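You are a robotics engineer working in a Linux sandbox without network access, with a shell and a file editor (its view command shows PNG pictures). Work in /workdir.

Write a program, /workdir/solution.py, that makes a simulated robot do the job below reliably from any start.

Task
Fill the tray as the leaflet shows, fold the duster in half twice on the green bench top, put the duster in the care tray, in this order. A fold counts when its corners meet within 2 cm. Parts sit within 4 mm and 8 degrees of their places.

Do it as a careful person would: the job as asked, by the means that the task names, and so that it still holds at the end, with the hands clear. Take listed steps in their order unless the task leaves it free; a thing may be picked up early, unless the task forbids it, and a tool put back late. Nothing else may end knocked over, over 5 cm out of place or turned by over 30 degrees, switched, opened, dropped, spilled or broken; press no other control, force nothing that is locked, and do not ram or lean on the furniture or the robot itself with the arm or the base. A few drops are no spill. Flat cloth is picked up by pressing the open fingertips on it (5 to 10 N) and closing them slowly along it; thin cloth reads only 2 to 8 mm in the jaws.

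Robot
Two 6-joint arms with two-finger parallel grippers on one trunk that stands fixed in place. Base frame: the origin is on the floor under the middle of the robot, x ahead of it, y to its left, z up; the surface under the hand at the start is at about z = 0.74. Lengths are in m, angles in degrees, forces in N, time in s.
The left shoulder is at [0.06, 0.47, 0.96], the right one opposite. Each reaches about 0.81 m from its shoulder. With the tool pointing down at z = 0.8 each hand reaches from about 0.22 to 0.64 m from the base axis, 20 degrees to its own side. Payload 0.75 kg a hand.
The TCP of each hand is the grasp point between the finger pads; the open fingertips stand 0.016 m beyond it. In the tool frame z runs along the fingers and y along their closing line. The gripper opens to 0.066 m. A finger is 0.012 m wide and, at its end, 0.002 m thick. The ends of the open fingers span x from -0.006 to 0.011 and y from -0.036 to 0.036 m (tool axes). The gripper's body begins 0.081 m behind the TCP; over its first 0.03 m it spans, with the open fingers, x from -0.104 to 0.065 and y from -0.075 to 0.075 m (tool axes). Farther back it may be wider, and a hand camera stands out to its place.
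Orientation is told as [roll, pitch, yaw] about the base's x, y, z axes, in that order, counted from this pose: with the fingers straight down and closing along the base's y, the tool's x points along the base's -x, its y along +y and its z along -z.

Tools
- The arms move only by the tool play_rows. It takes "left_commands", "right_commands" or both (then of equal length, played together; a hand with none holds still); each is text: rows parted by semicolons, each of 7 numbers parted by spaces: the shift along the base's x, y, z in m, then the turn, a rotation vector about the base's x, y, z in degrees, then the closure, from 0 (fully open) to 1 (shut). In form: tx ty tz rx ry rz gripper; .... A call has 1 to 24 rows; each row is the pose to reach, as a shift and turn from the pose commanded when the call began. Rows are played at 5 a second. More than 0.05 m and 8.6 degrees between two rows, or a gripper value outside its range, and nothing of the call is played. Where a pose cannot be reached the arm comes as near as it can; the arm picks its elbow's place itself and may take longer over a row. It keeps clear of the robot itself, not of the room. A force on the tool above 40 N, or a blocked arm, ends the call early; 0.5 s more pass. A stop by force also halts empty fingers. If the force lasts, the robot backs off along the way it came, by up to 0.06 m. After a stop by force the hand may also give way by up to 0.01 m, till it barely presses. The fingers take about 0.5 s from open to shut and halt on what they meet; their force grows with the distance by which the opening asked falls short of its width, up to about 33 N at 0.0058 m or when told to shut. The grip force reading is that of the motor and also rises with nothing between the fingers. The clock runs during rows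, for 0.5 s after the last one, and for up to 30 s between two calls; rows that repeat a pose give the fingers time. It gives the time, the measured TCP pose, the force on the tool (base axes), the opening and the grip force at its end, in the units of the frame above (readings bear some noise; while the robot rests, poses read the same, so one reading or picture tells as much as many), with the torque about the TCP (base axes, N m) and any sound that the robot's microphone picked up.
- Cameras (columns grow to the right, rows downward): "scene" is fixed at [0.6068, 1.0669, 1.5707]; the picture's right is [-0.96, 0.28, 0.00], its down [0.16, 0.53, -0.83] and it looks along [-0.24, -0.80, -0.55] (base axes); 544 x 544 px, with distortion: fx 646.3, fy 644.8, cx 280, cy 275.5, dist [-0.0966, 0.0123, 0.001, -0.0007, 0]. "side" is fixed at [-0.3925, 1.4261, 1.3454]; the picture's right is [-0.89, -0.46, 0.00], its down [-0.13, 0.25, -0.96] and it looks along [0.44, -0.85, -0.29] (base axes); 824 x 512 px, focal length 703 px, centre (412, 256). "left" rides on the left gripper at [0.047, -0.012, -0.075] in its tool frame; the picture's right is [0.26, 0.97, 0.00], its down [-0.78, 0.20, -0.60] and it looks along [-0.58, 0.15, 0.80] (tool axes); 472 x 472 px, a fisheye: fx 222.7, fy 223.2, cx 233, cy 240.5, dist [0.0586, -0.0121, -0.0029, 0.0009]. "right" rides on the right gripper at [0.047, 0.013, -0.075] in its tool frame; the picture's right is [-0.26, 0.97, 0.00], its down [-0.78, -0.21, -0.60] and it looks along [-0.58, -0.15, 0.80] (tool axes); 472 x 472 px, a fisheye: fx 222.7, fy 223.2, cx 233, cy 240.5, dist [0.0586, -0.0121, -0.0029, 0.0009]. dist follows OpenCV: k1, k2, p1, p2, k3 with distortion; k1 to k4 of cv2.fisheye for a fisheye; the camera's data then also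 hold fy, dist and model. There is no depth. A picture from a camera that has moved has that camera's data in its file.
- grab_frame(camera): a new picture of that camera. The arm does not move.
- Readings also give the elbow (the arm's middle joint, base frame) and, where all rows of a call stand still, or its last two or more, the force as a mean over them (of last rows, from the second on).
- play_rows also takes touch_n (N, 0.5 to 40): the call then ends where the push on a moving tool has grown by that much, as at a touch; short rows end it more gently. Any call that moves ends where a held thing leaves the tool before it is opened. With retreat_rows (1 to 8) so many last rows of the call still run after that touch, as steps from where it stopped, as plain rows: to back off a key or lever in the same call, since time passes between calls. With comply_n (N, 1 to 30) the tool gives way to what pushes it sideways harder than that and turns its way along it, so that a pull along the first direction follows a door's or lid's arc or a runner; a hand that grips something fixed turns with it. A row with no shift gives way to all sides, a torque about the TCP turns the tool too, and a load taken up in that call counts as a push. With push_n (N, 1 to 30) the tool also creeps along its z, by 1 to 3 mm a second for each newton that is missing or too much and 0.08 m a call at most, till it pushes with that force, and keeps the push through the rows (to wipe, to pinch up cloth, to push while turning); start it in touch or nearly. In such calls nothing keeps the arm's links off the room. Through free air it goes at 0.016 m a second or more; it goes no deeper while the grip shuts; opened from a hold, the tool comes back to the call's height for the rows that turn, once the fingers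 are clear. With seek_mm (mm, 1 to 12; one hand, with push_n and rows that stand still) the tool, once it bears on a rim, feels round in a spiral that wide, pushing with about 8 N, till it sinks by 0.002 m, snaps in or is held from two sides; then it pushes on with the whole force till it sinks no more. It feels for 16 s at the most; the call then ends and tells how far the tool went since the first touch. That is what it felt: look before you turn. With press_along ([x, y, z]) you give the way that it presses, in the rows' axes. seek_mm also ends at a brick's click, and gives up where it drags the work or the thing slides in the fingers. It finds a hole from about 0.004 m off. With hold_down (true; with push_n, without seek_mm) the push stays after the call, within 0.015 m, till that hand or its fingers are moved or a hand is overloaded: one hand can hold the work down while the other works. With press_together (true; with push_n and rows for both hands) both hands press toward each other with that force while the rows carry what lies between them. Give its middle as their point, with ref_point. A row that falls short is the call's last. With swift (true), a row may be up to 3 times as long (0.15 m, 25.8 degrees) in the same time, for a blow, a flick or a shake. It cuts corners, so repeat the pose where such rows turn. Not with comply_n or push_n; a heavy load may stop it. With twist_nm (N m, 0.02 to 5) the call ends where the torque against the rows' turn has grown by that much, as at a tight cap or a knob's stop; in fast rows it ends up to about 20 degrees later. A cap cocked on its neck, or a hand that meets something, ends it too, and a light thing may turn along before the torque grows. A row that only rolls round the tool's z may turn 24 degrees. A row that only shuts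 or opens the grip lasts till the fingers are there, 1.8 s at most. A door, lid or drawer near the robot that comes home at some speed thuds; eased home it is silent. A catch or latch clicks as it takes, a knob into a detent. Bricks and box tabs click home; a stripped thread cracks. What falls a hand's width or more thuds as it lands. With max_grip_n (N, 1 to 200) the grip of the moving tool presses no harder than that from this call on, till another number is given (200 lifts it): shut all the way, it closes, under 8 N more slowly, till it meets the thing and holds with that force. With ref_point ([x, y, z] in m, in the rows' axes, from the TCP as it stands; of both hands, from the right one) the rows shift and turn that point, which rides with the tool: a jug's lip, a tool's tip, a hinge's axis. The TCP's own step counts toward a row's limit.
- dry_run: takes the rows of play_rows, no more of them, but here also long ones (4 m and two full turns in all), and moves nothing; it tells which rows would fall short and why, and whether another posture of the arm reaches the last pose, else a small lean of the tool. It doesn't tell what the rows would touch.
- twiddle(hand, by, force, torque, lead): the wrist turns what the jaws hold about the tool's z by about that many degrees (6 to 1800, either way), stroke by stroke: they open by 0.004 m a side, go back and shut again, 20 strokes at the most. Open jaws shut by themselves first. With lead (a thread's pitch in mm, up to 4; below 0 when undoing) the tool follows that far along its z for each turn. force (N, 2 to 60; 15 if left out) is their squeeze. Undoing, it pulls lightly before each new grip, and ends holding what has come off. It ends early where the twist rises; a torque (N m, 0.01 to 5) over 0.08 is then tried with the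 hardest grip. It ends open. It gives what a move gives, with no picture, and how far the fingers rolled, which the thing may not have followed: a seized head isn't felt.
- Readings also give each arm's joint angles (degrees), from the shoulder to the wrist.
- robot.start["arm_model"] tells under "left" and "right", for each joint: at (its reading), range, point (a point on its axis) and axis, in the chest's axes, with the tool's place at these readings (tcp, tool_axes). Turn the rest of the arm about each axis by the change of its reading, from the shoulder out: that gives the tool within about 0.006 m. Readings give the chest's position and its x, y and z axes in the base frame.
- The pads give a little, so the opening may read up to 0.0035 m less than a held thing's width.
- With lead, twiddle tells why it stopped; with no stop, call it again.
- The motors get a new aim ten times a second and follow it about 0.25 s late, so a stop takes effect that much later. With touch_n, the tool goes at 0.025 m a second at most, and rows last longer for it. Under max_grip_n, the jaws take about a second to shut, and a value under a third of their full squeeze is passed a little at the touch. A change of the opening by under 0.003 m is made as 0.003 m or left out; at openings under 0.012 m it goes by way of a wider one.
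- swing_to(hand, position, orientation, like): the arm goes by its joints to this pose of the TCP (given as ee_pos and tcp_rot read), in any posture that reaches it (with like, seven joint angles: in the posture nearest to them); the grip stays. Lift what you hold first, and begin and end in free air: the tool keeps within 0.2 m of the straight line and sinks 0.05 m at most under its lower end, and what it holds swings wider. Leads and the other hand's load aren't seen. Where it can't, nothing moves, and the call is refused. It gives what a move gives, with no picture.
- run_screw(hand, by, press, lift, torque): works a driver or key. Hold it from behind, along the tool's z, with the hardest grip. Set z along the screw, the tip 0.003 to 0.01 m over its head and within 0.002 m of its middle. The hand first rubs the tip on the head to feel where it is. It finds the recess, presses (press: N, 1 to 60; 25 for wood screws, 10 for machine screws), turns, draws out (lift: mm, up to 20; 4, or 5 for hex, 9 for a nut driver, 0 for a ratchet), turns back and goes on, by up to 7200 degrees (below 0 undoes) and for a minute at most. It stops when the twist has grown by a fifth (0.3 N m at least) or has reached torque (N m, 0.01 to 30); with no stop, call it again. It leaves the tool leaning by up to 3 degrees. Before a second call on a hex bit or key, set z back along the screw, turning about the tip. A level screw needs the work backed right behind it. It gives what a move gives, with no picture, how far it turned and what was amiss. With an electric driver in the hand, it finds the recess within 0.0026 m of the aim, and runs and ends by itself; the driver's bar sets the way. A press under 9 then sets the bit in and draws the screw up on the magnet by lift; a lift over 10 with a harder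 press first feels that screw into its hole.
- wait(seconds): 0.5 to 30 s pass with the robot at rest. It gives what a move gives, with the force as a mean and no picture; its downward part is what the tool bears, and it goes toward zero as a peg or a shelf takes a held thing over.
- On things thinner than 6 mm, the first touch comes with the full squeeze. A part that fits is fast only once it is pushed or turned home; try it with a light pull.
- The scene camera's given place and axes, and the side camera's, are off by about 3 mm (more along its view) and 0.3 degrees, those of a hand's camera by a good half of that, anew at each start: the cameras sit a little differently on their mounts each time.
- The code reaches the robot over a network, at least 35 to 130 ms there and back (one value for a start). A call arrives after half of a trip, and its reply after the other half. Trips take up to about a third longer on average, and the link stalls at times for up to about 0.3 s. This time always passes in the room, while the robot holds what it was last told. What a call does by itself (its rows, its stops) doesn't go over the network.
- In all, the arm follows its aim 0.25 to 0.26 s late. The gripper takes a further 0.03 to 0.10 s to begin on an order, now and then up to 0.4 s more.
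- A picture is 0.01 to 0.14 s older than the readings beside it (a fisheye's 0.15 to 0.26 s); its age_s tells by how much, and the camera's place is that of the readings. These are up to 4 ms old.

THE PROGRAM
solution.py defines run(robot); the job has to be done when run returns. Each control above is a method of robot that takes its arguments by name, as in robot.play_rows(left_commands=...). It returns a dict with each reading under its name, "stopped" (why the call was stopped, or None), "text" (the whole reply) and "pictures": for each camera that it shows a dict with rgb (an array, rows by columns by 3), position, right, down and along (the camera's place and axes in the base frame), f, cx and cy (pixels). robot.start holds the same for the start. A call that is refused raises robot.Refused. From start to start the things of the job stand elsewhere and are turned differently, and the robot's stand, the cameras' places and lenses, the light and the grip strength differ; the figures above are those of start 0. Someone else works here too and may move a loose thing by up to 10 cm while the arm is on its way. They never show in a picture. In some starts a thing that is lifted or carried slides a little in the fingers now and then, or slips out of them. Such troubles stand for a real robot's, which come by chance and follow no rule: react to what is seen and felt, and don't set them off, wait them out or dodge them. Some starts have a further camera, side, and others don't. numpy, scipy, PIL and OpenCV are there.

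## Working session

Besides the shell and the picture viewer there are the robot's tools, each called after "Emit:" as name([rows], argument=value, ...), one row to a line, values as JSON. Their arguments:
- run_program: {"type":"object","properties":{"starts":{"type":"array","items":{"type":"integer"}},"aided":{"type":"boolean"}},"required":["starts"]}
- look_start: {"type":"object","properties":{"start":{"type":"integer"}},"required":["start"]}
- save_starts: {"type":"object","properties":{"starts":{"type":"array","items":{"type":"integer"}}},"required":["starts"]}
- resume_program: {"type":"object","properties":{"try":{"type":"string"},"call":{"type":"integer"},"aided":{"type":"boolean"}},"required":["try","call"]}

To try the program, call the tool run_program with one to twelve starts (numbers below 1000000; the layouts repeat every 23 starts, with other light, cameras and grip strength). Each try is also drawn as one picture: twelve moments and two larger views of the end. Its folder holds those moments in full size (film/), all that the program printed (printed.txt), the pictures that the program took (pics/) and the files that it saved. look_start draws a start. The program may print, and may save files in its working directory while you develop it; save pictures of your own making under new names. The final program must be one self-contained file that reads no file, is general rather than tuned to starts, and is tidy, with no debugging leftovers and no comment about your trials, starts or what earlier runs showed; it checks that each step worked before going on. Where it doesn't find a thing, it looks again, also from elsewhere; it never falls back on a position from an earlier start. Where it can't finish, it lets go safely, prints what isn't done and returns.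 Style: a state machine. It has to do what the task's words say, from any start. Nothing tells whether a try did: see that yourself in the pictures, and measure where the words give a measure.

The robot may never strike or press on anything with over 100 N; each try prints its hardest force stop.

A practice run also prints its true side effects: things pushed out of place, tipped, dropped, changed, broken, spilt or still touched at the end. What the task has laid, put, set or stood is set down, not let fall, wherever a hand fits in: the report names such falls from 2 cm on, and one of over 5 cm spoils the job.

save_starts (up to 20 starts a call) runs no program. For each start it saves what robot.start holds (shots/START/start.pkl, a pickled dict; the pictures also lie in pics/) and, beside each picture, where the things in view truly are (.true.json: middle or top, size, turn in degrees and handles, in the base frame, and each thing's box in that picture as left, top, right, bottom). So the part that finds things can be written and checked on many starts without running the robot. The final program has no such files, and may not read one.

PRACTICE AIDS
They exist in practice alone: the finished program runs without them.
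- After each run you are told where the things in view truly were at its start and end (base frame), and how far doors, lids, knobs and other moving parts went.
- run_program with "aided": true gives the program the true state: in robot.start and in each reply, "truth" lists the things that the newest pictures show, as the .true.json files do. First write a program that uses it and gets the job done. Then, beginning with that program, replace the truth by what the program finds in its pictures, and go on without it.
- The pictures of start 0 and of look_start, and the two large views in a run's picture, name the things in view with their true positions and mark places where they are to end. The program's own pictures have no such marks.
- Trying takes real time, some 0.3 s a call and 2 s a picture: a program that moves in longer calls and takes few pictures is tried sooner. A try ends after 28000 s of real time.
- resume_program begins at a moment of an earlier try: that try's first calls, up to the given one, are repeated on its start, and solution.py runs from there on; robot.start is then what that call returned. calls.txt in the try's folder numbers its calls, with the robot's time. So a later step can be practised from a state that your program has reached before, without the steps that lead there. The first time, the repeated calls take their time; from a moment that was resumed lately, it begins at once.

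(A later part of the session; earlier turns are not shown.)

Emit:
run_program(starts=[100,109,103,27,25,136,137,138,139,140,141,142], aided=true)

```text
start 100: the program ran to its end; ended at 401 s after 261 calls; force stops 0; side effects: none; picture: runs/097_start100/film.png
truly, at the start (base frame, m): wax tin middle [0.311, 0.105, 0.755], turned 176.0 degrees; oil bottle middle [0.317, 0.309, 0.782], turned 171.0 degrees; cork sanding block middle [0.535, 0.404, 0.757], turned 59.0 degrees; filler stick middle [0.416, 0.418, 0.766], turned -156.0 degrees; filler stick middle [0.309, 0.226, 0.766], turned 70.0 degrees; duster middle [0.547, 0.244, 0.758], its own corners [[0.522, 0.369, 0.744], [0.528, 0.26, 0.741], [0.632, 0.158, 0.741], [0.54, 0.262, 0.786]], 20% lying open; green bench top top [0.608, -0.05, 0.74], turned -90.0 degrees; care tray top [0.391, -0.375, 0.744], turned -90.0 degrees
truly, at the end (base frame, m): wax tin middle [0.538, -0.301, 0.759], turned 62.0 degrees; oil bottle middle [0.536, -0.363, 0.786], turned 95.0 degrees; cork sanding block middle [0.537, -0.418, 0.761], turned 33.0 degrees; filler stick middle [0.517, -0.466, 0.77], turned 83.0 degrees; filler stick middle [0.556, -0.466, 0.77], turned -8.0 degrees; duster middle [0.547, 0.244, 0.758], its own corners [[0.522, 0.369, 0.744], [0.528, 0.26, 0.741], [0.632, 0.158, 0.741], [0.54, 0.262, 0.786]], 20% lying open; green bench top top [0.608, -0.05, 0.74], turned -90.0 degrees; care tray top [0.39, -0.376, 0.744], turned -90.0 degrees; care tray middle [0.427, -0.376, 0.755], turned -90.0 degrees
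relay: stopped in row 6 (left hand): the held thing left the tool; the commanded pose is now the measured o
Not done: the duster is not folded twice; the duster is not in the tray.

start 109: the program ran to its end; ended at 443 s after 280 calls; force stops 0; side effects: none; picture: runs/097_start109/film.png
truly, at the start (base frame, m): wax tin middle [0.3, 0.263, 0.755], turned 52.0 degrees; oil bottle middle [0.4, 0.188, 0.782], turned 27.0 degrees; cork sanding block middle [0.419, 0.267, 0.757], turned 144.0 degrees; filler stick middle [0.294, 0.341, 0.766], turned 10.0 degrees; filler stick middle [0.335, 0.133, 0.766], turned 85.0 degrees; duster middle [0.565, 0.243, 0.756], its own corners [[0.507, 0.359, 0.745], [0.53, 0.246, 0.743], [0.667, 0.183, 0.741], [0.595, 0.274, 0.741]], 26% lying open; green bench top top [0.608, -0.05, 0.74], turned -90.0 degrees; care tray top [0.391, -0.375, 0.744], turned -90.0 degrees; care tray middle [0.428, -0.375, 0.755], turned -90.0 degrees
truly, at the end (base frame, m): wax tin middle [0.536, -0.301, 0.759], turned -91.0 degrees; oil bottle middle [0.538, -0.36, 0.786], turned -29.0 degrees; cork sanding block middle [0.538, -0.417, 0.761], turned 104.0 degrees; filler stick middle [0.519, -0.465, 0.77], turned -79.0 degrees; filler stick middle [0.557, -0.465, 0.77], turned 10.0 degrees; duster middle [0.565, 0.243, 0.756], its own corners [[0.507, 0.359, 0.745], [0.53, 0.246, 0.743], [0.667, 0.183, 0.741], [0.595, 0.274, 0.741]], 26% lying open; green bench top top [0.608, -0.05, 0.74], turned -90.0 degrees; care tray top [0.391, -0.375, 0.744], turned -90.0 degrees; care tray middle [0.428, -0.375, 0.755], turned -90.0 degrees
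insert: stopped in row 11 (right hand): the held thing left the tool; the commanded pose is now the measured
Not done: the duster is not folded twice; the duster is not in the tray.

start 103: the program ran to its end; ended at 426 s after 268 calls; force stops 0; side effects: none; picture: runs/097_start103/film.png
truly, at the start (base frame, m): wax tin middle [0.286, 0.379, 0.755], turned 20.0 degrees; oil bottle middle [0.381, 0.167, 0.782], turned -2.0 degrees; cork sanding block middle [0.287, 0.26, 0.757], turned 61.0 degrees; filler stick middle [0.498, 0.384, 0.766], turned 94.0 degrees; filler stick middle [0.243, 0.165, 0.766], turned -51.0 degrees; duster middle [0.533, 0.21, 0.759], its own corners [[0.492, 0.324, 0.741], [0.494, 0.215, 0.746], [0.65, 0.129, 0.741], [0.474, 0.22, 0.76]], 20% lying open; green bench top top [0.608, -0.05, 0.74], turned -90.0 degrees; care tray top [0.391, -0.375, 0.744], turned -90.0 degrees; care tray middle [0.428, -0.375, 0.755], turned -90.0 degrees
truly, at the end (base frame, m): wax tin middle [0.534, -0.302, 0.759], turned -126.0 degrees; oil bottle middle [0.536, -0.361, 0.786], turned -84.0 degrees; cork sanding block middle [0.536, -0.417, 0.761], turned 24.0 degrees; filler stick middle [0.516, -0.465, 0.77], turned -16.0 degrees; filler stick middle [0.554, -0.466, 0.77], turned -90.0 degrees; duster middle [0.533, 0.21, 0.759], its own corners [[0.492, 0.324, 0.741], [0.494, 0.215, 0.746], [0.65, 0.129, 0.741], [0.474, 0.22, 0.76]], 20% lying open; green bench top top [0.608, -0.05, 0.74], turned -90.0 degrees; care tray top [0.389, -0.375, 0.744], turned -90.0 degrees; care tray middle [0.426, -0.375, 0.755], turned -90.0 degrees
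Not done: the duster is not folded twice; the duster is not in the tray.

start 27: the program ran to its end; ended at 437 s after 272 calls; force stops 0; side effects: none; picture: runs/097_start27/film.png
truly, at the start (base frame, m): wax tin middle [0.386, 0.322, 0.755], turned -41.0 degrees; oil bottle middle [0.387, 0.011, 0.782], turned 104.0 degrees; cork sanding block middle [0.316, 0.17, 0.757], turned -63.0 degrees; filler stick middle [0.449, 0.451, 0.766], turned 147.0 degrees; filler stick middle [0.272, 0.304, 0.766], turned 88.0 degrees; duster middle [0.539, 0.231, 0.758], its own corners [[0.529, 0.348, 0.741], [0.541, 0.251, 0.74], [0.626, 0.129, 0.741], [0.491, 0.247, 0.762]], 20% lying open; green bench top top [0.608, -0.05, 0.74], turned -90.0 degrees; care tray top [0.391, -0.375, 0.744], turned -90.0 degrees
truly, at the end (base frame, m): wax tin middle [0.536, -0.301, 0.759], turned 180.0 degrees; oil bottle middle [0.536, -0.361, 0.786], turned 39.0 degrees; cork sanding block middle [0.538, -0.418, 0.761], turned -101.0 degrees; filler stick middle [0.519, -0.465, 0.77], turned 34.0 degrees; filler stick middle [0.556, -0.465, 0.77], turned 13.0 degrees; duster middle [0.539, 0.231, 0.758], its own corners [[0.529, 0.348, 0.741], [0.541, 0.251, 0.74], [0.626, 0.129, 0.741], [0.491, 0.247, 0.762]], 20% lying open; green bench top top [0.608, -0.05, 0.74], turned -90.0 degrees; care tray top [0.391, -0.375, 0.744], turned -90.0 degrees; care tray middle [0.428, -0.375, 0.755], turned -90.0 degrees
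Not done: the duster is not folded twice; the duster is not in the tray.

start 25: the program ran to its end; ended at 417 s after 278 calls; force stops 0; side effects: none; picture: runs/097_start25/film.png
truly, at the start (base frame, m): wax tin middle [0.373, 0.181, 0.755], turned -125.0 degrees; oil bottle middle [0.438, 0.374, 0.782], turned 150.0 degrees; cork sanding block middle [0.313, 0.087, 0.757], turned -139.0 degrees; filler stick middle [0.493, 0.36, 0.766], turned 43.0 degrees; filler stick middle [0.366, 0.28, 0.766], turned -172.0 degrees; duster middle [0.561, 0.244, 0.756], its own corners [[0.537, 0.363, 0.743], [0.53, 0.267, 0.744], [0.646, 0.152, 0.741], [0.54, 0.263, 0.787]], 20% lying open; green bench top top [0.608, -0.05, 0.74], turned -90.0 degrees; care tray top [0.391, -0.375, 0.744], turned -90.0 degrees; care tray middle [0.428, -0.375, 0.755], turned -90.0 degrees
truly, at the end (base frame, m): wax tin middle [0.536, -0.302, 0.759], turned 134.0 degrees; oil bottle middle [0.537, -0.362, 0.786], turned 98.0 degrees; cork sanding block middle [0.535, -0.419, 0.761], turned -146.0 degrees; filler stick middle [0.518, -0.466, 0.77], turned -64.0 degrees; filler stick middle [0.554, -0.467, 0.77], turned 112.0 degrees; duster middle [0.561, 0.244, 0.756], its own corners [[0.537, 0.363, 0.743], [0.53, 0.267, 0.744], [0.646, 0.152, 0.741], [0.54, 0.263, 0.787]], 20% lying open; green bench top top [0.608, -0.05, 0.74], turned -90.0 degrees; care tray top [0.39, -0.376, 0.744], turned -90.0 degrees; care tray middle [0.427, -0.376, 0.755], turned -90.0 degrees
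relay: stopped in row 13 (left hand): the held thing left the tool; the commanded pose is now the measured 
Not done: the duster is not folded twice; the duster is not in the tray.

start 136: the program ran to its end; ended at 382 s after 251 calls; force stops 0; side effects: none; picture: runs/097_start136/film.png
truly, at the start (base frame, m): wax tin middle [0.377, 0.329, 0.755], turned -18.0 degrees; oil bottle middle [0.306, 0.229, 0.782], turned 8.0 degrees; cork sanding block middle [0.41, 0.026, 0.757], turned 159.0 degrees; filler stick middle [0.411, 0.247, 0.766], turned 157.0 degrees; filler stick middle [0.379, 0.405, 0.766], turned 109.0 degrees; duster middle [0.576, 0.243, 0.757], its own corners [[0.524, 0.346, 0.741], [0.565, 0.245, 0.743], [0.688, 0.166, 0.741], [0.503, 0.217, 0.741]], 26% lying open; green bench top top [0.608, -0.05, 0.74], turned -90.0 degrees; care tray top [0.391, -0.375, 0.744], turned -90.0 degrees; care tray middle [0.428, -0.375, 0.755], turned -90.0 degrees
truly, at the end (base frame, m): wax tin middle [0.538, -0.301, 0.759], turned -163.0 degrees; oil bottle middle [0.537, -0.362, 0.786], turned -66.0 degrees; cork sanding block middle [0.537, -0.418, 0.761], turned 134.0 degrees; filler stick middle [0.408, -0.035, 0.766], turned 127.0 degrees; filler stick middle [0.379, 0.405, 0.766], turned 109.0 degrees; duster middle [0.576, 0.243, 0.757], its own corners [[0.524, 0.346, 0.741], [0.565, 0.245, 0.743], [0.688, 0.166, 0.741], [0.503, 0.217, 0.741]], 26% lying open; green bench top top [0.608, -0.05, 0.74], turned -90.0 degrees; care tray top [0.39, -0.376, 0.744], turned -90.0 degrees; care tray middle [0.427, -0.376, 0.755], turned -90.0 degrees
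relay: the filler stick slipped out of the fingers
relay: left hand out of reach, approached as far as the arm can: row 13 (row 13: the arm can't take that po
relay: left hand out of reach, approached as far as the arm can: row 1 (row 1: the arm can't take that pose
relay: left hand out of reach, approached as far as the arm can: row 1 (row 1: the arm can't take that pose
relay: left hand out of reach, approached as far as the arm can: row 1 (row 1: the arm can't take that pose
relay: left hand out of reach, approached as far as the arm can: row 1 (row 1: the arm can't take that pose
relay: left hand out of reach, approached as far as the arm can: row 1 (row 1: the arm can't take that pose
relay: left hand out of reach, approached as far as the arm can: row 1 (row 1: the arm can't take that pose
relay: left hand out of reach, approached as far as the arm can: row 1 (row 1: the arm can't take that pose
relay: left hand out of reach, approached as far as the arm can: row 1 (row 1: the arm can't take that pose
relay: left hand out of reach, approached as far as the arm can: row 1 (row 1: the arm can't take that pose
relay: left hand out of reach, approached as far as the arm can: row 1 (row 1: the arm can't take that pose
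finish: left hand out of reach, approached as far as the arm can: row 8 (row 8: joint 4 at its end (1 is at 
Not done: the filler stick is not in its pocket; the filler stick is not in its pocket; the duster is not folded twice; the duster is not in the tray.

start 137: the program ran to its end; ended at 504 s after 321 calls; force stops 0; side effects: none; picture: runs/097_start137/film.png
truly, at the start (base frame, m): wax tin middle [0.436, 0.316, 0.755], turned 19.0 degrees; oil bottle middle [0.287, 0.064, 0.782], turned 8.0 degrees; cork sanding block middle [0.291, 0.247, 0.757], turned 170.0 degrees; filler stick middle [0.425, 0.478, 0.766], turned 30.0 degrees; filler stick middle [0.41, 0.041, 0.766], turned 141.0 degrees; duster middle [0.524, 0.214, 0.761], its own corners [[0.518, 0.328, 0.742], [0.524, 0.227, 0.74], [0.595, 0.097, 0.741], [0.488, 0.251, 0.766]], 20% lying open; green bench top top [0.608, -0.05, 0.74], turned -90.0 degrees; care tray top [0.391, -0.375, 0.744], turned -90.0 degrees
truly, at the end (base frame, m): wax tin middle [0.537, -0.301, 0.759], turned -122.0 degrees; oil bottle middle [0.539, -0.361, 0.786], turned -52.0 degrees; cork sanding block middle [0.538, -0.417, 0.761], turned 136.0 degrees; filler stick middle [0.519, -0.465, 0.77], turned -84.0 degrees; filler stick middle [0.557, -0.465, 0.77], turned 71.0 degrees; duster middle [0.524, 0.214, 0.761], its own corners [[0.518, 0.328, 0.742], [0.524, 0.227, 0.74], [0.595, 0.097, 0.741], [0.488, 0.251, 0.766]], 20% lying open; green bench top top [0.608, -0.05, 0.74], turned -90.0 degrees; care tray top [0.392, -0.376, 0.744], turned -90.0 degrees; care tray middle [0.429, -0.376, 0.755], turned -90.0 degrees
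insert: the filler stick slipped out of the fingers
relay: the filler stick slipped out of the fingers
Not done: the duster is not folded twice; the duster is not in the tray.

start 138: the program ran to its end; ended at 545 s after 356 calls; force stops 0; side effects: none; picture: runs/097_start138/film.png
truly, at the start (base frame, m): wax tin middle [0.338, 0.373, 0.755], turned -179.0 degrees; oil bottle middle [0.436, 0.051, 0.782], turned -117.0 degrees; cork sanding block middle [0.385, 0.289, 0.757], turned -34.0 degrees; filler stick middle [0.326, 0.159, 0.766], turned 64.0 degrees; filler stick middle [0.399, 0.103, 0.766], turned 143.0 degrees; duster middle [0.587, 0.19, 0.762], its own corners [[0.561, 0.305, 0.745], [0.565, 0.2, 0.741], [0.689, 0.135, 0.741], [0.544, 0.22, 0.779]], 20% lying open; green bench top top [0.608, -0.05, 0.74], turned -90.0 degrees; care tray top [0.391, -0.375, 0.744], turned -90.0 degrees
truly, at the end (base frame, m): wax tin middle [0.536, -0.301, 0.759], turned 34.0 degrees; oil bottle middle [0.538, -0.361, 0.786], turned 42.0 degrees; cork sanding block middle [0.537, -0.417, 0.761], turned -83.0 degrees; filler stick middle [0.518, -0.465, 0.77], turned -13.0 degrees; filler stick middle [0.557, -0.465, 0.77], turned -103.0 degrees; duster middle [0.587, 0.19, 0.762], its own corners [[0.561, 0.305, 0.745], [0.565, 0.2, 0.741], [0.689, 0.135, 0.741], [0.544, 0.22, 0.779]], 20% lying open; green bench top top [0.608, -0.05, 0.74], turned -90.0 degrees; care tray top [0.391, -0.375, 0.744], turned -90.0 degrees; care tray middle [0.428, -0.375, 0.755], turned -90.0 degrees
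relay: the oil bottle slipped out of the fingers
retrieve: the fingers met something at the oil bottle
Not done: the duster is not folded twice; the duster is not in the tray.

start 139: the program ran to its end; ended at 712 s after 417 calls; force stops 0; side effects: none; picture: runs/097_start139/film.png
truly, at the start (base frame, m): wax tin middle [0.414, 0.282, 0.755], turned -114.0 degrees; oil bottle middle [0.363, 0.443, 0.782], turned -55.0 degrees; cork sanding block middle [0.503, 0.485, 0.757], turned -30.0 degrees; filler stick middle [0.333, 0.108, 0.766], turned -157.0 degrees; filler stick middle [0.389, 0.151, 0.766], turned -7.0 degrees; duster middle [0.577, 0.214, 0.761], its own corners [[0.538, 0.324, 0.742], [0.554, 0.225, 0.741], [0.692, 0.144, 0.742], [0.52, 0.237, 0.756]], 20% lying open; green bench top top [0.658, 0.0, 0.74], turned -90.0 degrees; care tray top [0.441, -0.325, 0.744], turned -90.0 degrees
truly, at the end (base frame, m): wax tin middle [0.586, -0.252, 0.759], turned 115.0 degrees; oil bottle middle [0.586, -0.313, 0.786], turned -80.0 degrees; cork sanding block middle [0.586, -0.368, 0.761], turned -101.0 degrees; filler stick middle [0.605, -0.417, 0.77], turned 119.0 degrees; filler stick middle [0.567, -0.417, 0.77], turned -89.0 degrees; duster middle [0.577, 0.214, 0.761], its own corners [[0.538, 0.324, 0.742], [0.554, 0.225, 0.741], [0.692, 0.144, 0.742], [0.52, 0.237, 0.756]], 20% lying open; green bench top top [0.658, 0.0, 0.74], turned -90.0 degrees; care tray top [0.439, -0.327, 0.744], turned -90.0 degrees; care tray middle [0.476, -0.327, 0.755], turned -90.0 degrees
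insert: the wax tin did not go into its pocket
relay: stopped in row 18 (left hand): the held thing left the tool; the commanded pose is now the measured 
insert: the oil bottle slipped out of the fingers
relay: right hand out of reach, approached as far as the arm can: row 15 (row 15: the arm can't take that p
relay: right hand out of reach, approached as far as the arm can: row 1 (row 1: the arm can't take that pos
relay: right hand out of reach, approached as far as the arm can: row 1 (row 1: the arm can't take that pos
relay: right hand out of reach, approached as far as the arm can: row 1 (row 1: the arm can't take that pos
insert: the filler stick did not go into its pocket
insert: the filler stick did not go into its pocket
insert: the filler stick slipped out of the fingers
Not done: the duster is not folded twice; the duster is not in the tray.

start 140: the program ran to its end; ended at 582 s after 307 calls; force stops 0; side effects: care block is still touched; picture: runs/097_start140/film.png
truly, at the start (base frame, m): wax tin middle [0.373, 0.182, 0.755], turned -125.0 degrees; oil bottle middle [0.438, 0.375, 0.782], turned 150.0 degrees; cork sanding block middle [0.313, 0.087, 0.757], turned -139.0 degrees; filler stick middle [0.493, 0.36, 0.766], turned 43.0 degrees; filler stick middle [0.366, 0.28, 0.766], turned -172.0 degrees; duster middle [0.561, 0.245, 0.756], its own corners [[0.537, 0.364, 0.743], [0.53, 0.267, 0.744], [0.646, 0.152, 0.741], [0.54, 0.263, 0.787]], 20% lying open; green bench top top [0.608, -0.05, 0.74], turned -90.0 degrees; care tray top [0.391, -0.375, 0.744], turned -90.0 degrees; care tray middle [0.428, -0.375, 0.755], turned -90.0 degrees
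truly, at the end (base frame, m): wax tin middle [0.536, -0.3, 0.759], turned 35.0 degrees; oil bottle middle [0.538, -0.361, 0.786], turned 51.0 degrees; cork sanding block middle [0.344, -0.14, 0.891], turned 145.0 degrees; filler stick middle [0.493, 0.36, 0.766], turned 43.0 degrees; filler stick middle [0.366, 0.28, 0.766], turned -172.0 degrees; duster middle [0.561, 0.245, 0.756], its own corners [[0.537, 0.364, 0.743], [0.53, 0.267, 0.744], [0.646, 0.152, 0.741], [0.54, 0.263, 0.787]], 20% lying open; green bench top top [0.608, -0.05, 0.74], turned -90.0 degrees; care tray top [0.391, -0.375, 0.744], turned -90.0 degrees; care tray middle [0.428, -0.375, 0.755], turned -90.0 degrees; leaflet middle [0.795, -0.157, 0.873], turned -103.0 degrees
insert: the wax tin slipped out of the fingers
retrieve: the wax tin is not where it seemed to be
retrieve: the wax tin is not where it seemed to be
pick: right hand out of reach, approached as far as the arm can: row 2 (row 2: the arm can't take that pos
insert: the cork block slipped out of the fingers
relay: right hand out of reach, approached as far as the arm can: row 14 (row 14: the arm can't take that p
relay: right hand out of reach, approached as far as the arm can: row 1 (row 1: the arm can't take that pos
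relay: right hand out of reach, approached as far as the arm can: row 1 (row 1: the arm can't take that pos
relay: right hand out of reach, approached as far as the arm can: row 1 (row 1: the arm can't take that pos
relay: right hand out of reach, approached as far as the arm can: row 1 (row 1: the arm can't take that pos
relay: right hand out of reach, approached as far as the arm can: row 1 (row 1: the arm can't take that pos
relay: right hand out of reach, approached as far as the arm can: row 1 (row 1: the arm can't take that pos
relay: right hand out of reach, approached as far as the arm can: row 1 (row 1: the arm can't take that pos
relay: right hand out of reach, approached as far as the arm can: row 1 (row 1: the arm can't take that pos
relay: right hand out of reach, approached as far as the arm can: row 7 (row 7: joint 4, 6 at its end (1 is
relay: right hand out of reach, approached as far as the arm can: row 1 (row 1: joint 4, 6 at its end (1 is
finish: right hand out of reach, approached as far as the arm can: row 3 (row 3: joint 4, 6 at its end (1 is
finish: right hand out of reach, approached as far as the arm can: row 5 (row 5: the arm can't take that pos
Not done: the cork block is not in its pocket; the filler stick is not in its pocket; the filler stick is not in its pocket; the duster is not folded twice; the duster is not in the tray.

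start 141: the program ran to its end; ended at 523 s after 354 calls; force stops 0; side effects: none; picture: runs/097_start141/film.png
truly, at the start (base frame, m): wax tin middle [0.296, 0.396, 0.755], turned 66.0 degrees; oil bottle middle [0.49, 0.39, 0.782], turned -102.0 degrees; cork sanding block middle [0.368, 0.135, 0.757], turned -20.0 degrees; filler stick middle [0.406, 0.189, 0.766], turned 169.0 degrees; filler stick middle [0.396, 0.076, 0.766], turned 174.0 degrees; duster middle [0.544, 0.205, 0.757], its own corners [[0.521, 0.317, 0.741], [0.547, 0.227, 0.74], [0.617, 0.09, 0.741], [0.493, 0.219, 0.773]], 20% lying open; green bench top top [0.608, -0.05, 0.74], turned -90.0 degrees; care tray top [0.391, -0.375, 0.744], turned -90.0 degrees
truly, at the end (base frame, m): wax tin middle [0.538, -0.301, 0.759], turned -90.0 degrees; oil bottle middle [0.538, -0.361, 0.786], turned 153.0 degrees; cork sanding block middle [0.538, -0.416, 0.761], turned 36.0 degrees; filler stick middle [0.337, -0.069, 0.766], turned 175.0 degrees; filler stick middle [0.557, -0.465, 0.77], turned 116.0 degrees; duster middle [0.544, 0.205, 0.757], its own corners [[0.521, 0.317, 0.741], [0.547, 0.227, 0.74], [0.617, 0.09, 0.741], [0.493, 0.219, 0.773]], 20% lying open; green bench top top [0.608, -0.05, 0.74], turned -90.0 degrees; care tray top [0.391, -0.375, 0.744], turned -90.0 degrees; care tray middle [0.428, -0.375, 0.755], turned -90.0 degrees; leaflet middle [0.731, -0.292, 0.873], turned -88.0 degrees
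relay: the filler stick slipped out of the fingers
relay: stopped in row 7 (left hand): the held thing left the tool; the commanded pose is now the measured o
insert: the filler stick slipped out of the fingers
relay: right hand out of reach, approached as far as the arm can: row 14 (row 14: the arm can't take that p
relay: right hand out of reach, approached as far as the arm can: row 1 (row 1: the arm can't take that pos
relay: right hand out of reach, approached as far as the arm can: row 1 (row 1: the arm can't take that pos
relay: right hand out of reach, approached as far as the arm can: row 1 (row 1: the arm can't take that pos
relay: right hand out of reach, approached as far as the arm can: row 1 (row 1: the arm can't take that pos
relay: right hand out of reach, approached as far as the arm can: row 1 (row 1: the arm can't take that pos
relay: right hand out of reach, approached as far as the arm can: row 1 (row 1: the arm can't take that pos
relay: right hand out of reach, approached as far as the arm can: row 1 (row 1: the arm can't take that pos
relay: right hand out of reach, approached as far as the arm can: row 1 (row 1: the arm can't take that pos
relay: right hand out of reach, approached as far as the arm can: row 1 (row 1: the arm can't take that pos
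finish: right hand out of reach, approached as far as the arm can: row 1 (row 1: the arm can't take that pos
Not done: the filler stick is not in its pocket; the duster is not folded twice; the duster is not in the tray.

start 142: the program ran to its end; ended at 591 s after 388 calls; force stops 0; side effects: none; picture: runs/097_start142/film.png
truly, at the start (base frame, m): wax tin middle [0.386, 0.322, 0.755], turned -41.0 degrees; oil bottle middle [0.387, 0.011, 0.782], turned 104.0 degrees; cork sanding block middle [0.316, 0.17, 0.757], turned -63.0 degrees; filler stick middle [0.448, 0.451, 0.766], turned 147.0 degrees; filler stick middle [0.272, 0.304, 0.766], turned 88.0 degrees; duster middle [0.539, 0.231, 0.758], its own corners [[0.528, 0.348, 0.741], [0.541, 0.251, 0.74], [0.626, 0.13, 0.741], [0.491, 0.247, 0.762]], 20% lying open; green bench top top [0.608, -0.05, 0.74], turned -90.0 degrees; care tray top [0.391, -0.375, 0.744], turned -90.0 degrees; care tray middle [0.428, -0.375, 0.755], turned -90.0 degrees
truly, at the end (base frame, m): wax tin middle [0.537, -0.3, 0.759], turned -138.0 degrees; oil bottle middle [0.539, -0.361, 0.786], turned -155.0 degrees; cork sanding block middle [0.537, -0.417, 0.761], turned -79.0 degrees; filler stick middle [0.519, -0.465, 0.77], turned 25.0 degrees; filler stick middle [0.557, -0.465, 0.77], turned 11.0 degrees; duster middle [0.539, 0.231, 0.758], its own corners [[0.528, 0.348, 0.741], [0.541, 0.251, 0.74], [0.626, 0.13, 0.741], [0.491, 0.247, 0.762]], 20% lying open; green bench top top [0.608, -0.05, 0.74], turned -90.0 degrees; care tray top [0.392, -0.375, 0.744], turned -90.0 degrees; care tray middle [0.429, -0.375, 0.755], turned -90.0 degrees
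relay: the wax tin slipped out of the fingers
relay: the oil bottle slipped out of the fingers
relay: the cork block slipped out of the fingers
relay: stopped in row 7 (left hand): the held thing left the tool; the commanded pose is now the measured o
relay: stopped in row 9 (left hand): the held thing left the tool; the commanded pose is now the measured o
relay: stopped in row 13 (left hand): the held thing left the tool; the commanded pose is now the measured 
relay: stopped in row 8 (left hand): the held thing left the tool; the commanded pose is now the measured o
Not done: the duster is not folded twice; the duster is not in the tray.
```

```bash
cd /workdir; grep -h END runs/097_*/log.txt; for s in 136 139 140 141; do echo == $s; grep -m1 -B12 -A10 "SETBACK .*hand out of reach" runs/097_start$s/log.txt | cut -c1-240; done; sed -n 90,221p src/s1_core.py
```

```text
261 401 END [0, 1, 2, 3, 4] cpu 17.174756469 real 470.1958166839904
268 425 END [0, 1, 2, 3, 4] cpu 19.047597964 real 470.7583027709916
280 443 END [0, 1, 2, 3, 4] cpu 23.097545552 real 494.90203970100265
251 382 END [0, 1, 2] cpu 26.601947101 real 458.70504513899505
321 504 END [0, 1, 2, 3, 4] cpu 21.687872068 real 551.440824491001
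356 545 END [0, 1, 2, 3, 4] cpu 32.742607152 real 637.2008336500003
417 712 END [0, 1, 2, 3, 4] cpu 81.978798251 real 788.2458014059957
307 582 END [0, 1] cpu 149.133228792 real 739.5433866899984
354 523 END [0, 1, 2, 3] cpu 31.89664937 real 631.165791499996
388 590 END [0, 1, 2, 3, 4] cpu 36.798211378 real 649.3657306050009
278 417 END [0, 1, 2, 3, 4] cpu 18.537241516 real 493.25994011899456
272 437 END [0, 1, 2, 3, 4] cpu 18.188462165 real 483.51961866000784
== 136
204 313    free_spot [309.4108 104.1228 748.    ] tilt 90
206 316    see_load [-10.3412  -1.0346  32.4278   0.2521 -91.1087  -0.2134]
208 320      stop stopped in row 9 (left hand): the force on the tool changed by as much as was asked; the commanded pose now li
212 324 CHOOSE
212 324 SEARCH
213 324    find_fallen [328.6573 119.5226 748.    ] heading 37 tilt 90
213 324 RETRIEVE
217 332    find_fallen [329.3826 120.2901 748.    ] heading 37 tilt 90
219 337    come_down [ 0.9608  0.992  -0.3816  0.1763  0.2295  0.4599]
222 341    seize left yaw 37 lean 35 width 14.4
223 342 RELAY
223 342    free_spot [300.  30. 740.] tilt 0
224 345 SETBACK left hand out of reach, approached as far as the arm can: row 13 (row 13: the arm can't take that pose from this posture; short by 0.004 m and 5.0 deg
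224 345 REGROUP
225 346 RELAY
225 346    free_spot [370. -10. 740.] tilt 0
226 347 SETBACK left hand out of reach, approached as far as the arm can: row 1 (row 1: the arm can't take that pose from this posture; short by 0.003 m and 4.0 degre
226 347 REGROUP
227 348 RELAY
227 348    free_spot [290. -50. 740.] tilt 0
228 349 SETBACK left hand out of reach, approached as far as the arm can: row 1 (row 1: the arm can't take that pose from this posture; short by 0.004 m and 6.0 degre
228 349 REGROUP
229 350 RELAY
== 139
159 305    free_spot [419.5661 -31.0556 757.1   ] tilt 90
161 309    see_load [ -2.4013  -0.8409  40.8047  -0.1379 -90.6221  -0.3023]
163 313      stop stopped in row 7 (right hand): the force on the tool changed by as much as was asked; the commanded pose now l
167 317 CHOOSE
167 317 SEARCH
168 317    find_fallen [449.6551 -61.1974 757.1   ] heading -44 tilt 90
168 317 RETRIEVE
172 329    find_fallen [450.3789 -61.4242 757.1   ] heading -44 tilt 90
174 336    come_down [-0.0503  0.7791 -0.238   0.3676  0.0578 -0.0643]
177 340    seize right yaw -44 lean 35 width 32.4
178 342 RELAY
178 342    free_spot [ 360. -110.  740.] tilt 0
179 346 SETBACK right hand out of reach, approached as far as the arm can: row 15 (row 15: the arm can't take that pose from this posture; short by 0.007 m and 9.0 de
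179 346 REGROUP
180 347 RELAY
180 347    free_spot [350.   0. 740.] tilt 0
181 348 SETBACK right hand out of reach, approached as far as the arm can: row 1 (row 1: the arm can't take that pose from this posture; short by 0.004 m and 6.0 degr
181 348 REGROUP
182 348 RELAY
182 348    free_spot [ 440. -150.  740.] tilt 0
183 349 SETBACK right hand out of reach, approached as far as the arm can: row 1 (row 1: the arm can't take that pose from this posture; short by 0.004 m and 6.0 degr
183 349 REGROUP
184 350 RELAY
== 140
103 221    find_fallen [ 443.2725 -218.8037  766.4   ] heading 91 tilt 90
103 221 RETRIEVE
107 234    find_fallen [ 444.16   -219.4304  766.4   ] heading 90 tilt 90
109 247    come_down [ 0.8322 -0.0505 -1.0285 -0.5698 -0.3571  0.1246]
112 251    seize right yaw 90 lean 35 width 51.8
113 253 RELAY
113 253    free_spot [ 440. -120.  740.] tilt 0
115 257    see_load [ -0.2665  -0.2248  23.9747   1.0504 -53.3205  -0.2908]
117 261      stop stopped in row 5 (right hand): the force on the tool changed by as much as was asked; the commanded pose now l
121 266 CHOOSE
122 266    choose wax tin right [ 439.3636 -118.0345] yaw 43 lean 0 True
122 266 PICK
123 267 SETBACK right hand out of reach, approached as far as the arm can: row 2 (row 2: the arm can't take that pose from this posture; short by 0.001 m and 4.0 degr
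123 267 REGROUP
131 276 CHOOSE
132 276    choose wax tin right [ 440.3461 -120.117 ] yaw 43 lean 0 True
132 276 PICK
138 286    come_down [-0.4146 -1.4608 -1.9677  0.1356  0.0309 -0.1696]
141 290    seize right yaw 43 lean 0 width 52.0
143 291    see_load [ 2.2893  0.1095 27.7647 -0.1621  0.2439  0.102 ]
143 291 INSERT
146 297    see_load [ 3.3391 -0.6327 27.6811  0.1038 -0.2059  0.1019]
149 305    come_down [ 0.1436  0.7684  0.4343  0.0554 -0.0722 -0.0926]
== 141
311 470      stop stopped in row 7 (right hand): the force on the tool changed by as much as was asked; the commanded pose now l
315 474 CHOOSE
315 474 SEARCH
316 474    find_fallen [430.3677 -89.4829 748.    ] heading -44 tilt 90
316 474 RETRIEVE
320 481    find_fallen [431.0893 -89.2992 748.    ] heading -45 tilt 90
322 485    come_down [ 1.7432 -1.0849 -0.978   0.2068  0.0362 -0.3059]
324 488      stop stopped in row 2 (right hand): the force on the tool changed by as much as was asked; the commanded pose now l
325 489      stop stopped in row 2 (right hand): the force on the tool changed by as much as was asked; the commanded pose now l
326 491    seize right yaw -45 lean 35 width 14.4
327 492 RELAY
327 492    free_spot [340. -70. 740.] tilt 0
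328 496 SETBACK right hand out of reach, approached as far as the arm can: row 14 (row 14: the arm can't take that pose from this posture; short by 0.003 m and 3.0 de
328 496 REGROUP
329 497 RELAY
329 497    free_spot [ 350. -150.  740.] tilt 0
330 498 SETBACK right hand out of reach, approached as far as the arm can: row 1 (row 1: the arm can't take that pose from this posture; short by 0.004 m and 6.0 degr
330 498 REGROUP
331 498 RELAY
331 498    free_spot [340.  10. 740.] tilt 0
332 499 SETBACK right hand out of reach, approached as far as the arm can: row 1 (row 1: the arm can't take that pose from this posture; short by 0.004 m and 6.0 degr
332 499 REGROUP
333 500 RELAY

def nudged(frame, step):
    """The frame shifted (m) and turned about its own origin (degrees)."""
    return pose(frame[:3, 3] + step[:3], turn(step[3:]) @ frame[:3, :3])


def offset(start, end):
    """The step that nudges start into end."""
    return np.r_[end[:3, 3] - start[:3, 3], turn_vector(end[:3, :3] @ start[:3, :3].T)]


def tool(pos, yaw=0.0, lean=0.0, toward=None):
    """A TCP pose with the fingers down, their tips leaning toward a heading."""
    axis = along((yaw if toward is None else toward) - 90)
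    return pose(pos, turn(lean * axis) @ turn(yaw * UP) @ FINGERS_DOWN)


# ---------------------------------------------------------------- the arms

class Arm:
    """Kinematics of one arm, with a model of how the true hand lies off its readings.

    The model's terms: six joint offsets, four sags under gravity, an offset of the tool and one of the shoulder."""

    JOINTS = [0, 1, 3, 4, 5, 6]
    LONGEST = 0.582               # from shoulder to wrist, with some bend left in the elbow
    SPREAD = np.array([1.3, 1.0, 1.0, 4.0, 2.0, 2.5] + [1.2] * 4
                      + [0.003] * 3 + [0.3, 0.3, 0.5] + [0.002] * 3 + [0.3] * 3)

    def __init__(self, side, start):
        model = start["arm_model"][side]
        chest = pose(start["chest position"], np.array(start["chest axes"]).T)
        self.side = side
        self.axis = unit(np.array(model["axis"])[self.JOINTS] @ chest[:3, :3].T)
        self.point = apply(chest, np.array(model["point"])[self.JOINTS])
        self.zero = np.array(model["at"])[self.JOINTS]
        self.range = np.array(model["range"])[self.JOINTS]
        self.home = chest @ pose(model["tcp"], Rotation.from_matrix(np.array(model["tool_axes"]).T).as_matrix())
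        self.shoulder = self.point[1]
        self.errors = np.zeros(len(self.SPREAD))
        self.camera_shift = np.zeros(3)
        self.bench_tone = None    # the bench's colour in this hand's camera
        self.aim_width = start[side + "_gripper_width"]
        self.posture = list(start[side + "_joint angles"])
        self.read(start)

    def read(self, reply):
        side = self.side
        rot = Rotation.from_euler("xyz", reply[side + "_tcp_rot"], degrees=True).as_matrix()
        self.reading = pose(reply[side + "_ee_pos"], rot @ FINGERS_DOWN)
        self.joints = np.array(reply[side + "_joint angles"])[self.JOINTS]
        self.width = reply[side + "_gripper_width"]
        self.force = np.array(reply[side + "_ft_force"])
        self.torque = np.array(reply[side + "_torque"])

    def chain(self, joints):
        """The TCP pose, and each joint's axis and a point on it."""
        rot, shift, axes, points = np.eye(3), np.zeros(3), [], []
        for axis, point, step in zip(self.axis, self.point, turn(self.axis * (joints - self.zero)[:, None])):
            axes.append(rot @ axis)
            points.append(rot @ point + shift)
            shift = shift + rot @ (point - step @ point)
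            rot = rot @ step
        return pose(shift, rot) @ self.home, np.array(axes), np.array(points)

    @staticmethod
    def jacobian(tcp, axes, points):
        return np.vstack([np.radians(np.cross(axes, tcp[:3, 3] - points)).T, axes.T])

    def correction(self, joints):
        """The transform from read to true poses in this posture, and its slope by the model's terms."""
        tcp, axes, points = self.chain(joints)
        e = self.errors
        lever = np.einsum("ij,ij->i", np.cross(tcp[:3, 3] - points[1:5], -UP), axes[1:5])
        true, axes, points = self.chain(joints + e[:6] + np.r_[0, e[6:10] * lever, 0])
        stand = pose(self.shoulder + e[16:19], turn(e[19:])) @ pose(-self.shoulder)
        true = stand @ true @ pose(e[10:13], turn(e[13:16]))
        by_joint = self.jacobian(true, axes, points)
        by_stand = np.eye(6)
        by_stand[:3, 3:] = np.radians(np.cross(np.eye(3), true[:3, 3] - self.shoulder)).T
        slope = np.hstack([by_joint, by_joint[:, 1:5] * lever, np.kron(np.eye(2), true[:3, :3]), by_stand])
        return true @ inverse(tcp), slope

    @property
    def pose(self):
        return self.correction(self.joints)[0] @ self.reading

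    @property
    def pos(self):
        return self.pose[:3, 3]

    def solve(self, target, joints):
        """Joint angles for a read pose, found from a nearby posture."""
        for _ in range(25):
            tcp, axes, points = self.chain(joints)
            weight = np.array([200.0] * 3 + [1.0] * 3)
            miss = offset(tcp, target) * weight
            if np.abs(miss).max() < 0.02:
                break
            slope = self.jacobian(tcp, axes, points) * weight[:, None]
            step = np.linalg.solve(slope.T @ slope + 1e-3 * np.eye(6), slope.T @ miss)
            joints = joints + step * min(1, 25 / np.abs(step).max())
        return joints

    def as_read(self, target, joints):
        """The reading at which the hand truly stands at target, and the joint angles there."""
        aim = target
        for _ in range(2):
            joints = self.solve(aim, joints)
            aim = inverse(self.correction(joints)[0]) @ target
        return aim, joints

    def azimuth(self, pos):
        return heading(np.subtract(pos[:2], self.shoulder[:2]))

    def stretch(self, target):
        """How far the wrist is from the shoulder."""
        return dist(apply(target, [0, 0, -0.2]), self.shoulder)

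    def reaches(self, target):
        return self.stretch(target) < self.LONGEST

    def eased(self, target):
        """The pose, leaning outward if need be: a nearly straight arm goes astray."""
        axis = unit(np.cross(target[:3, 2], target[:3, 3] - self.shoulder))
        poses = (nudged(target, np.r_[0, 0, 0, lean * axis]) for lean in np.arange(0, 40, 0.5))
        return next((frame for frame in poses if self.stretch(frame) < self.LONGEST + 0.007), target)

    def bends_to(self, target):
        """Whether the joints get to a pose near the present one, with some of their range to spare."""
        joints = self.as_read(target, self.joints)[1]
        return bool((np.abs(joints - self.range.mean(axis=1)) < np.ptp(self.range, axis=1) / 2 - 2).all())
```

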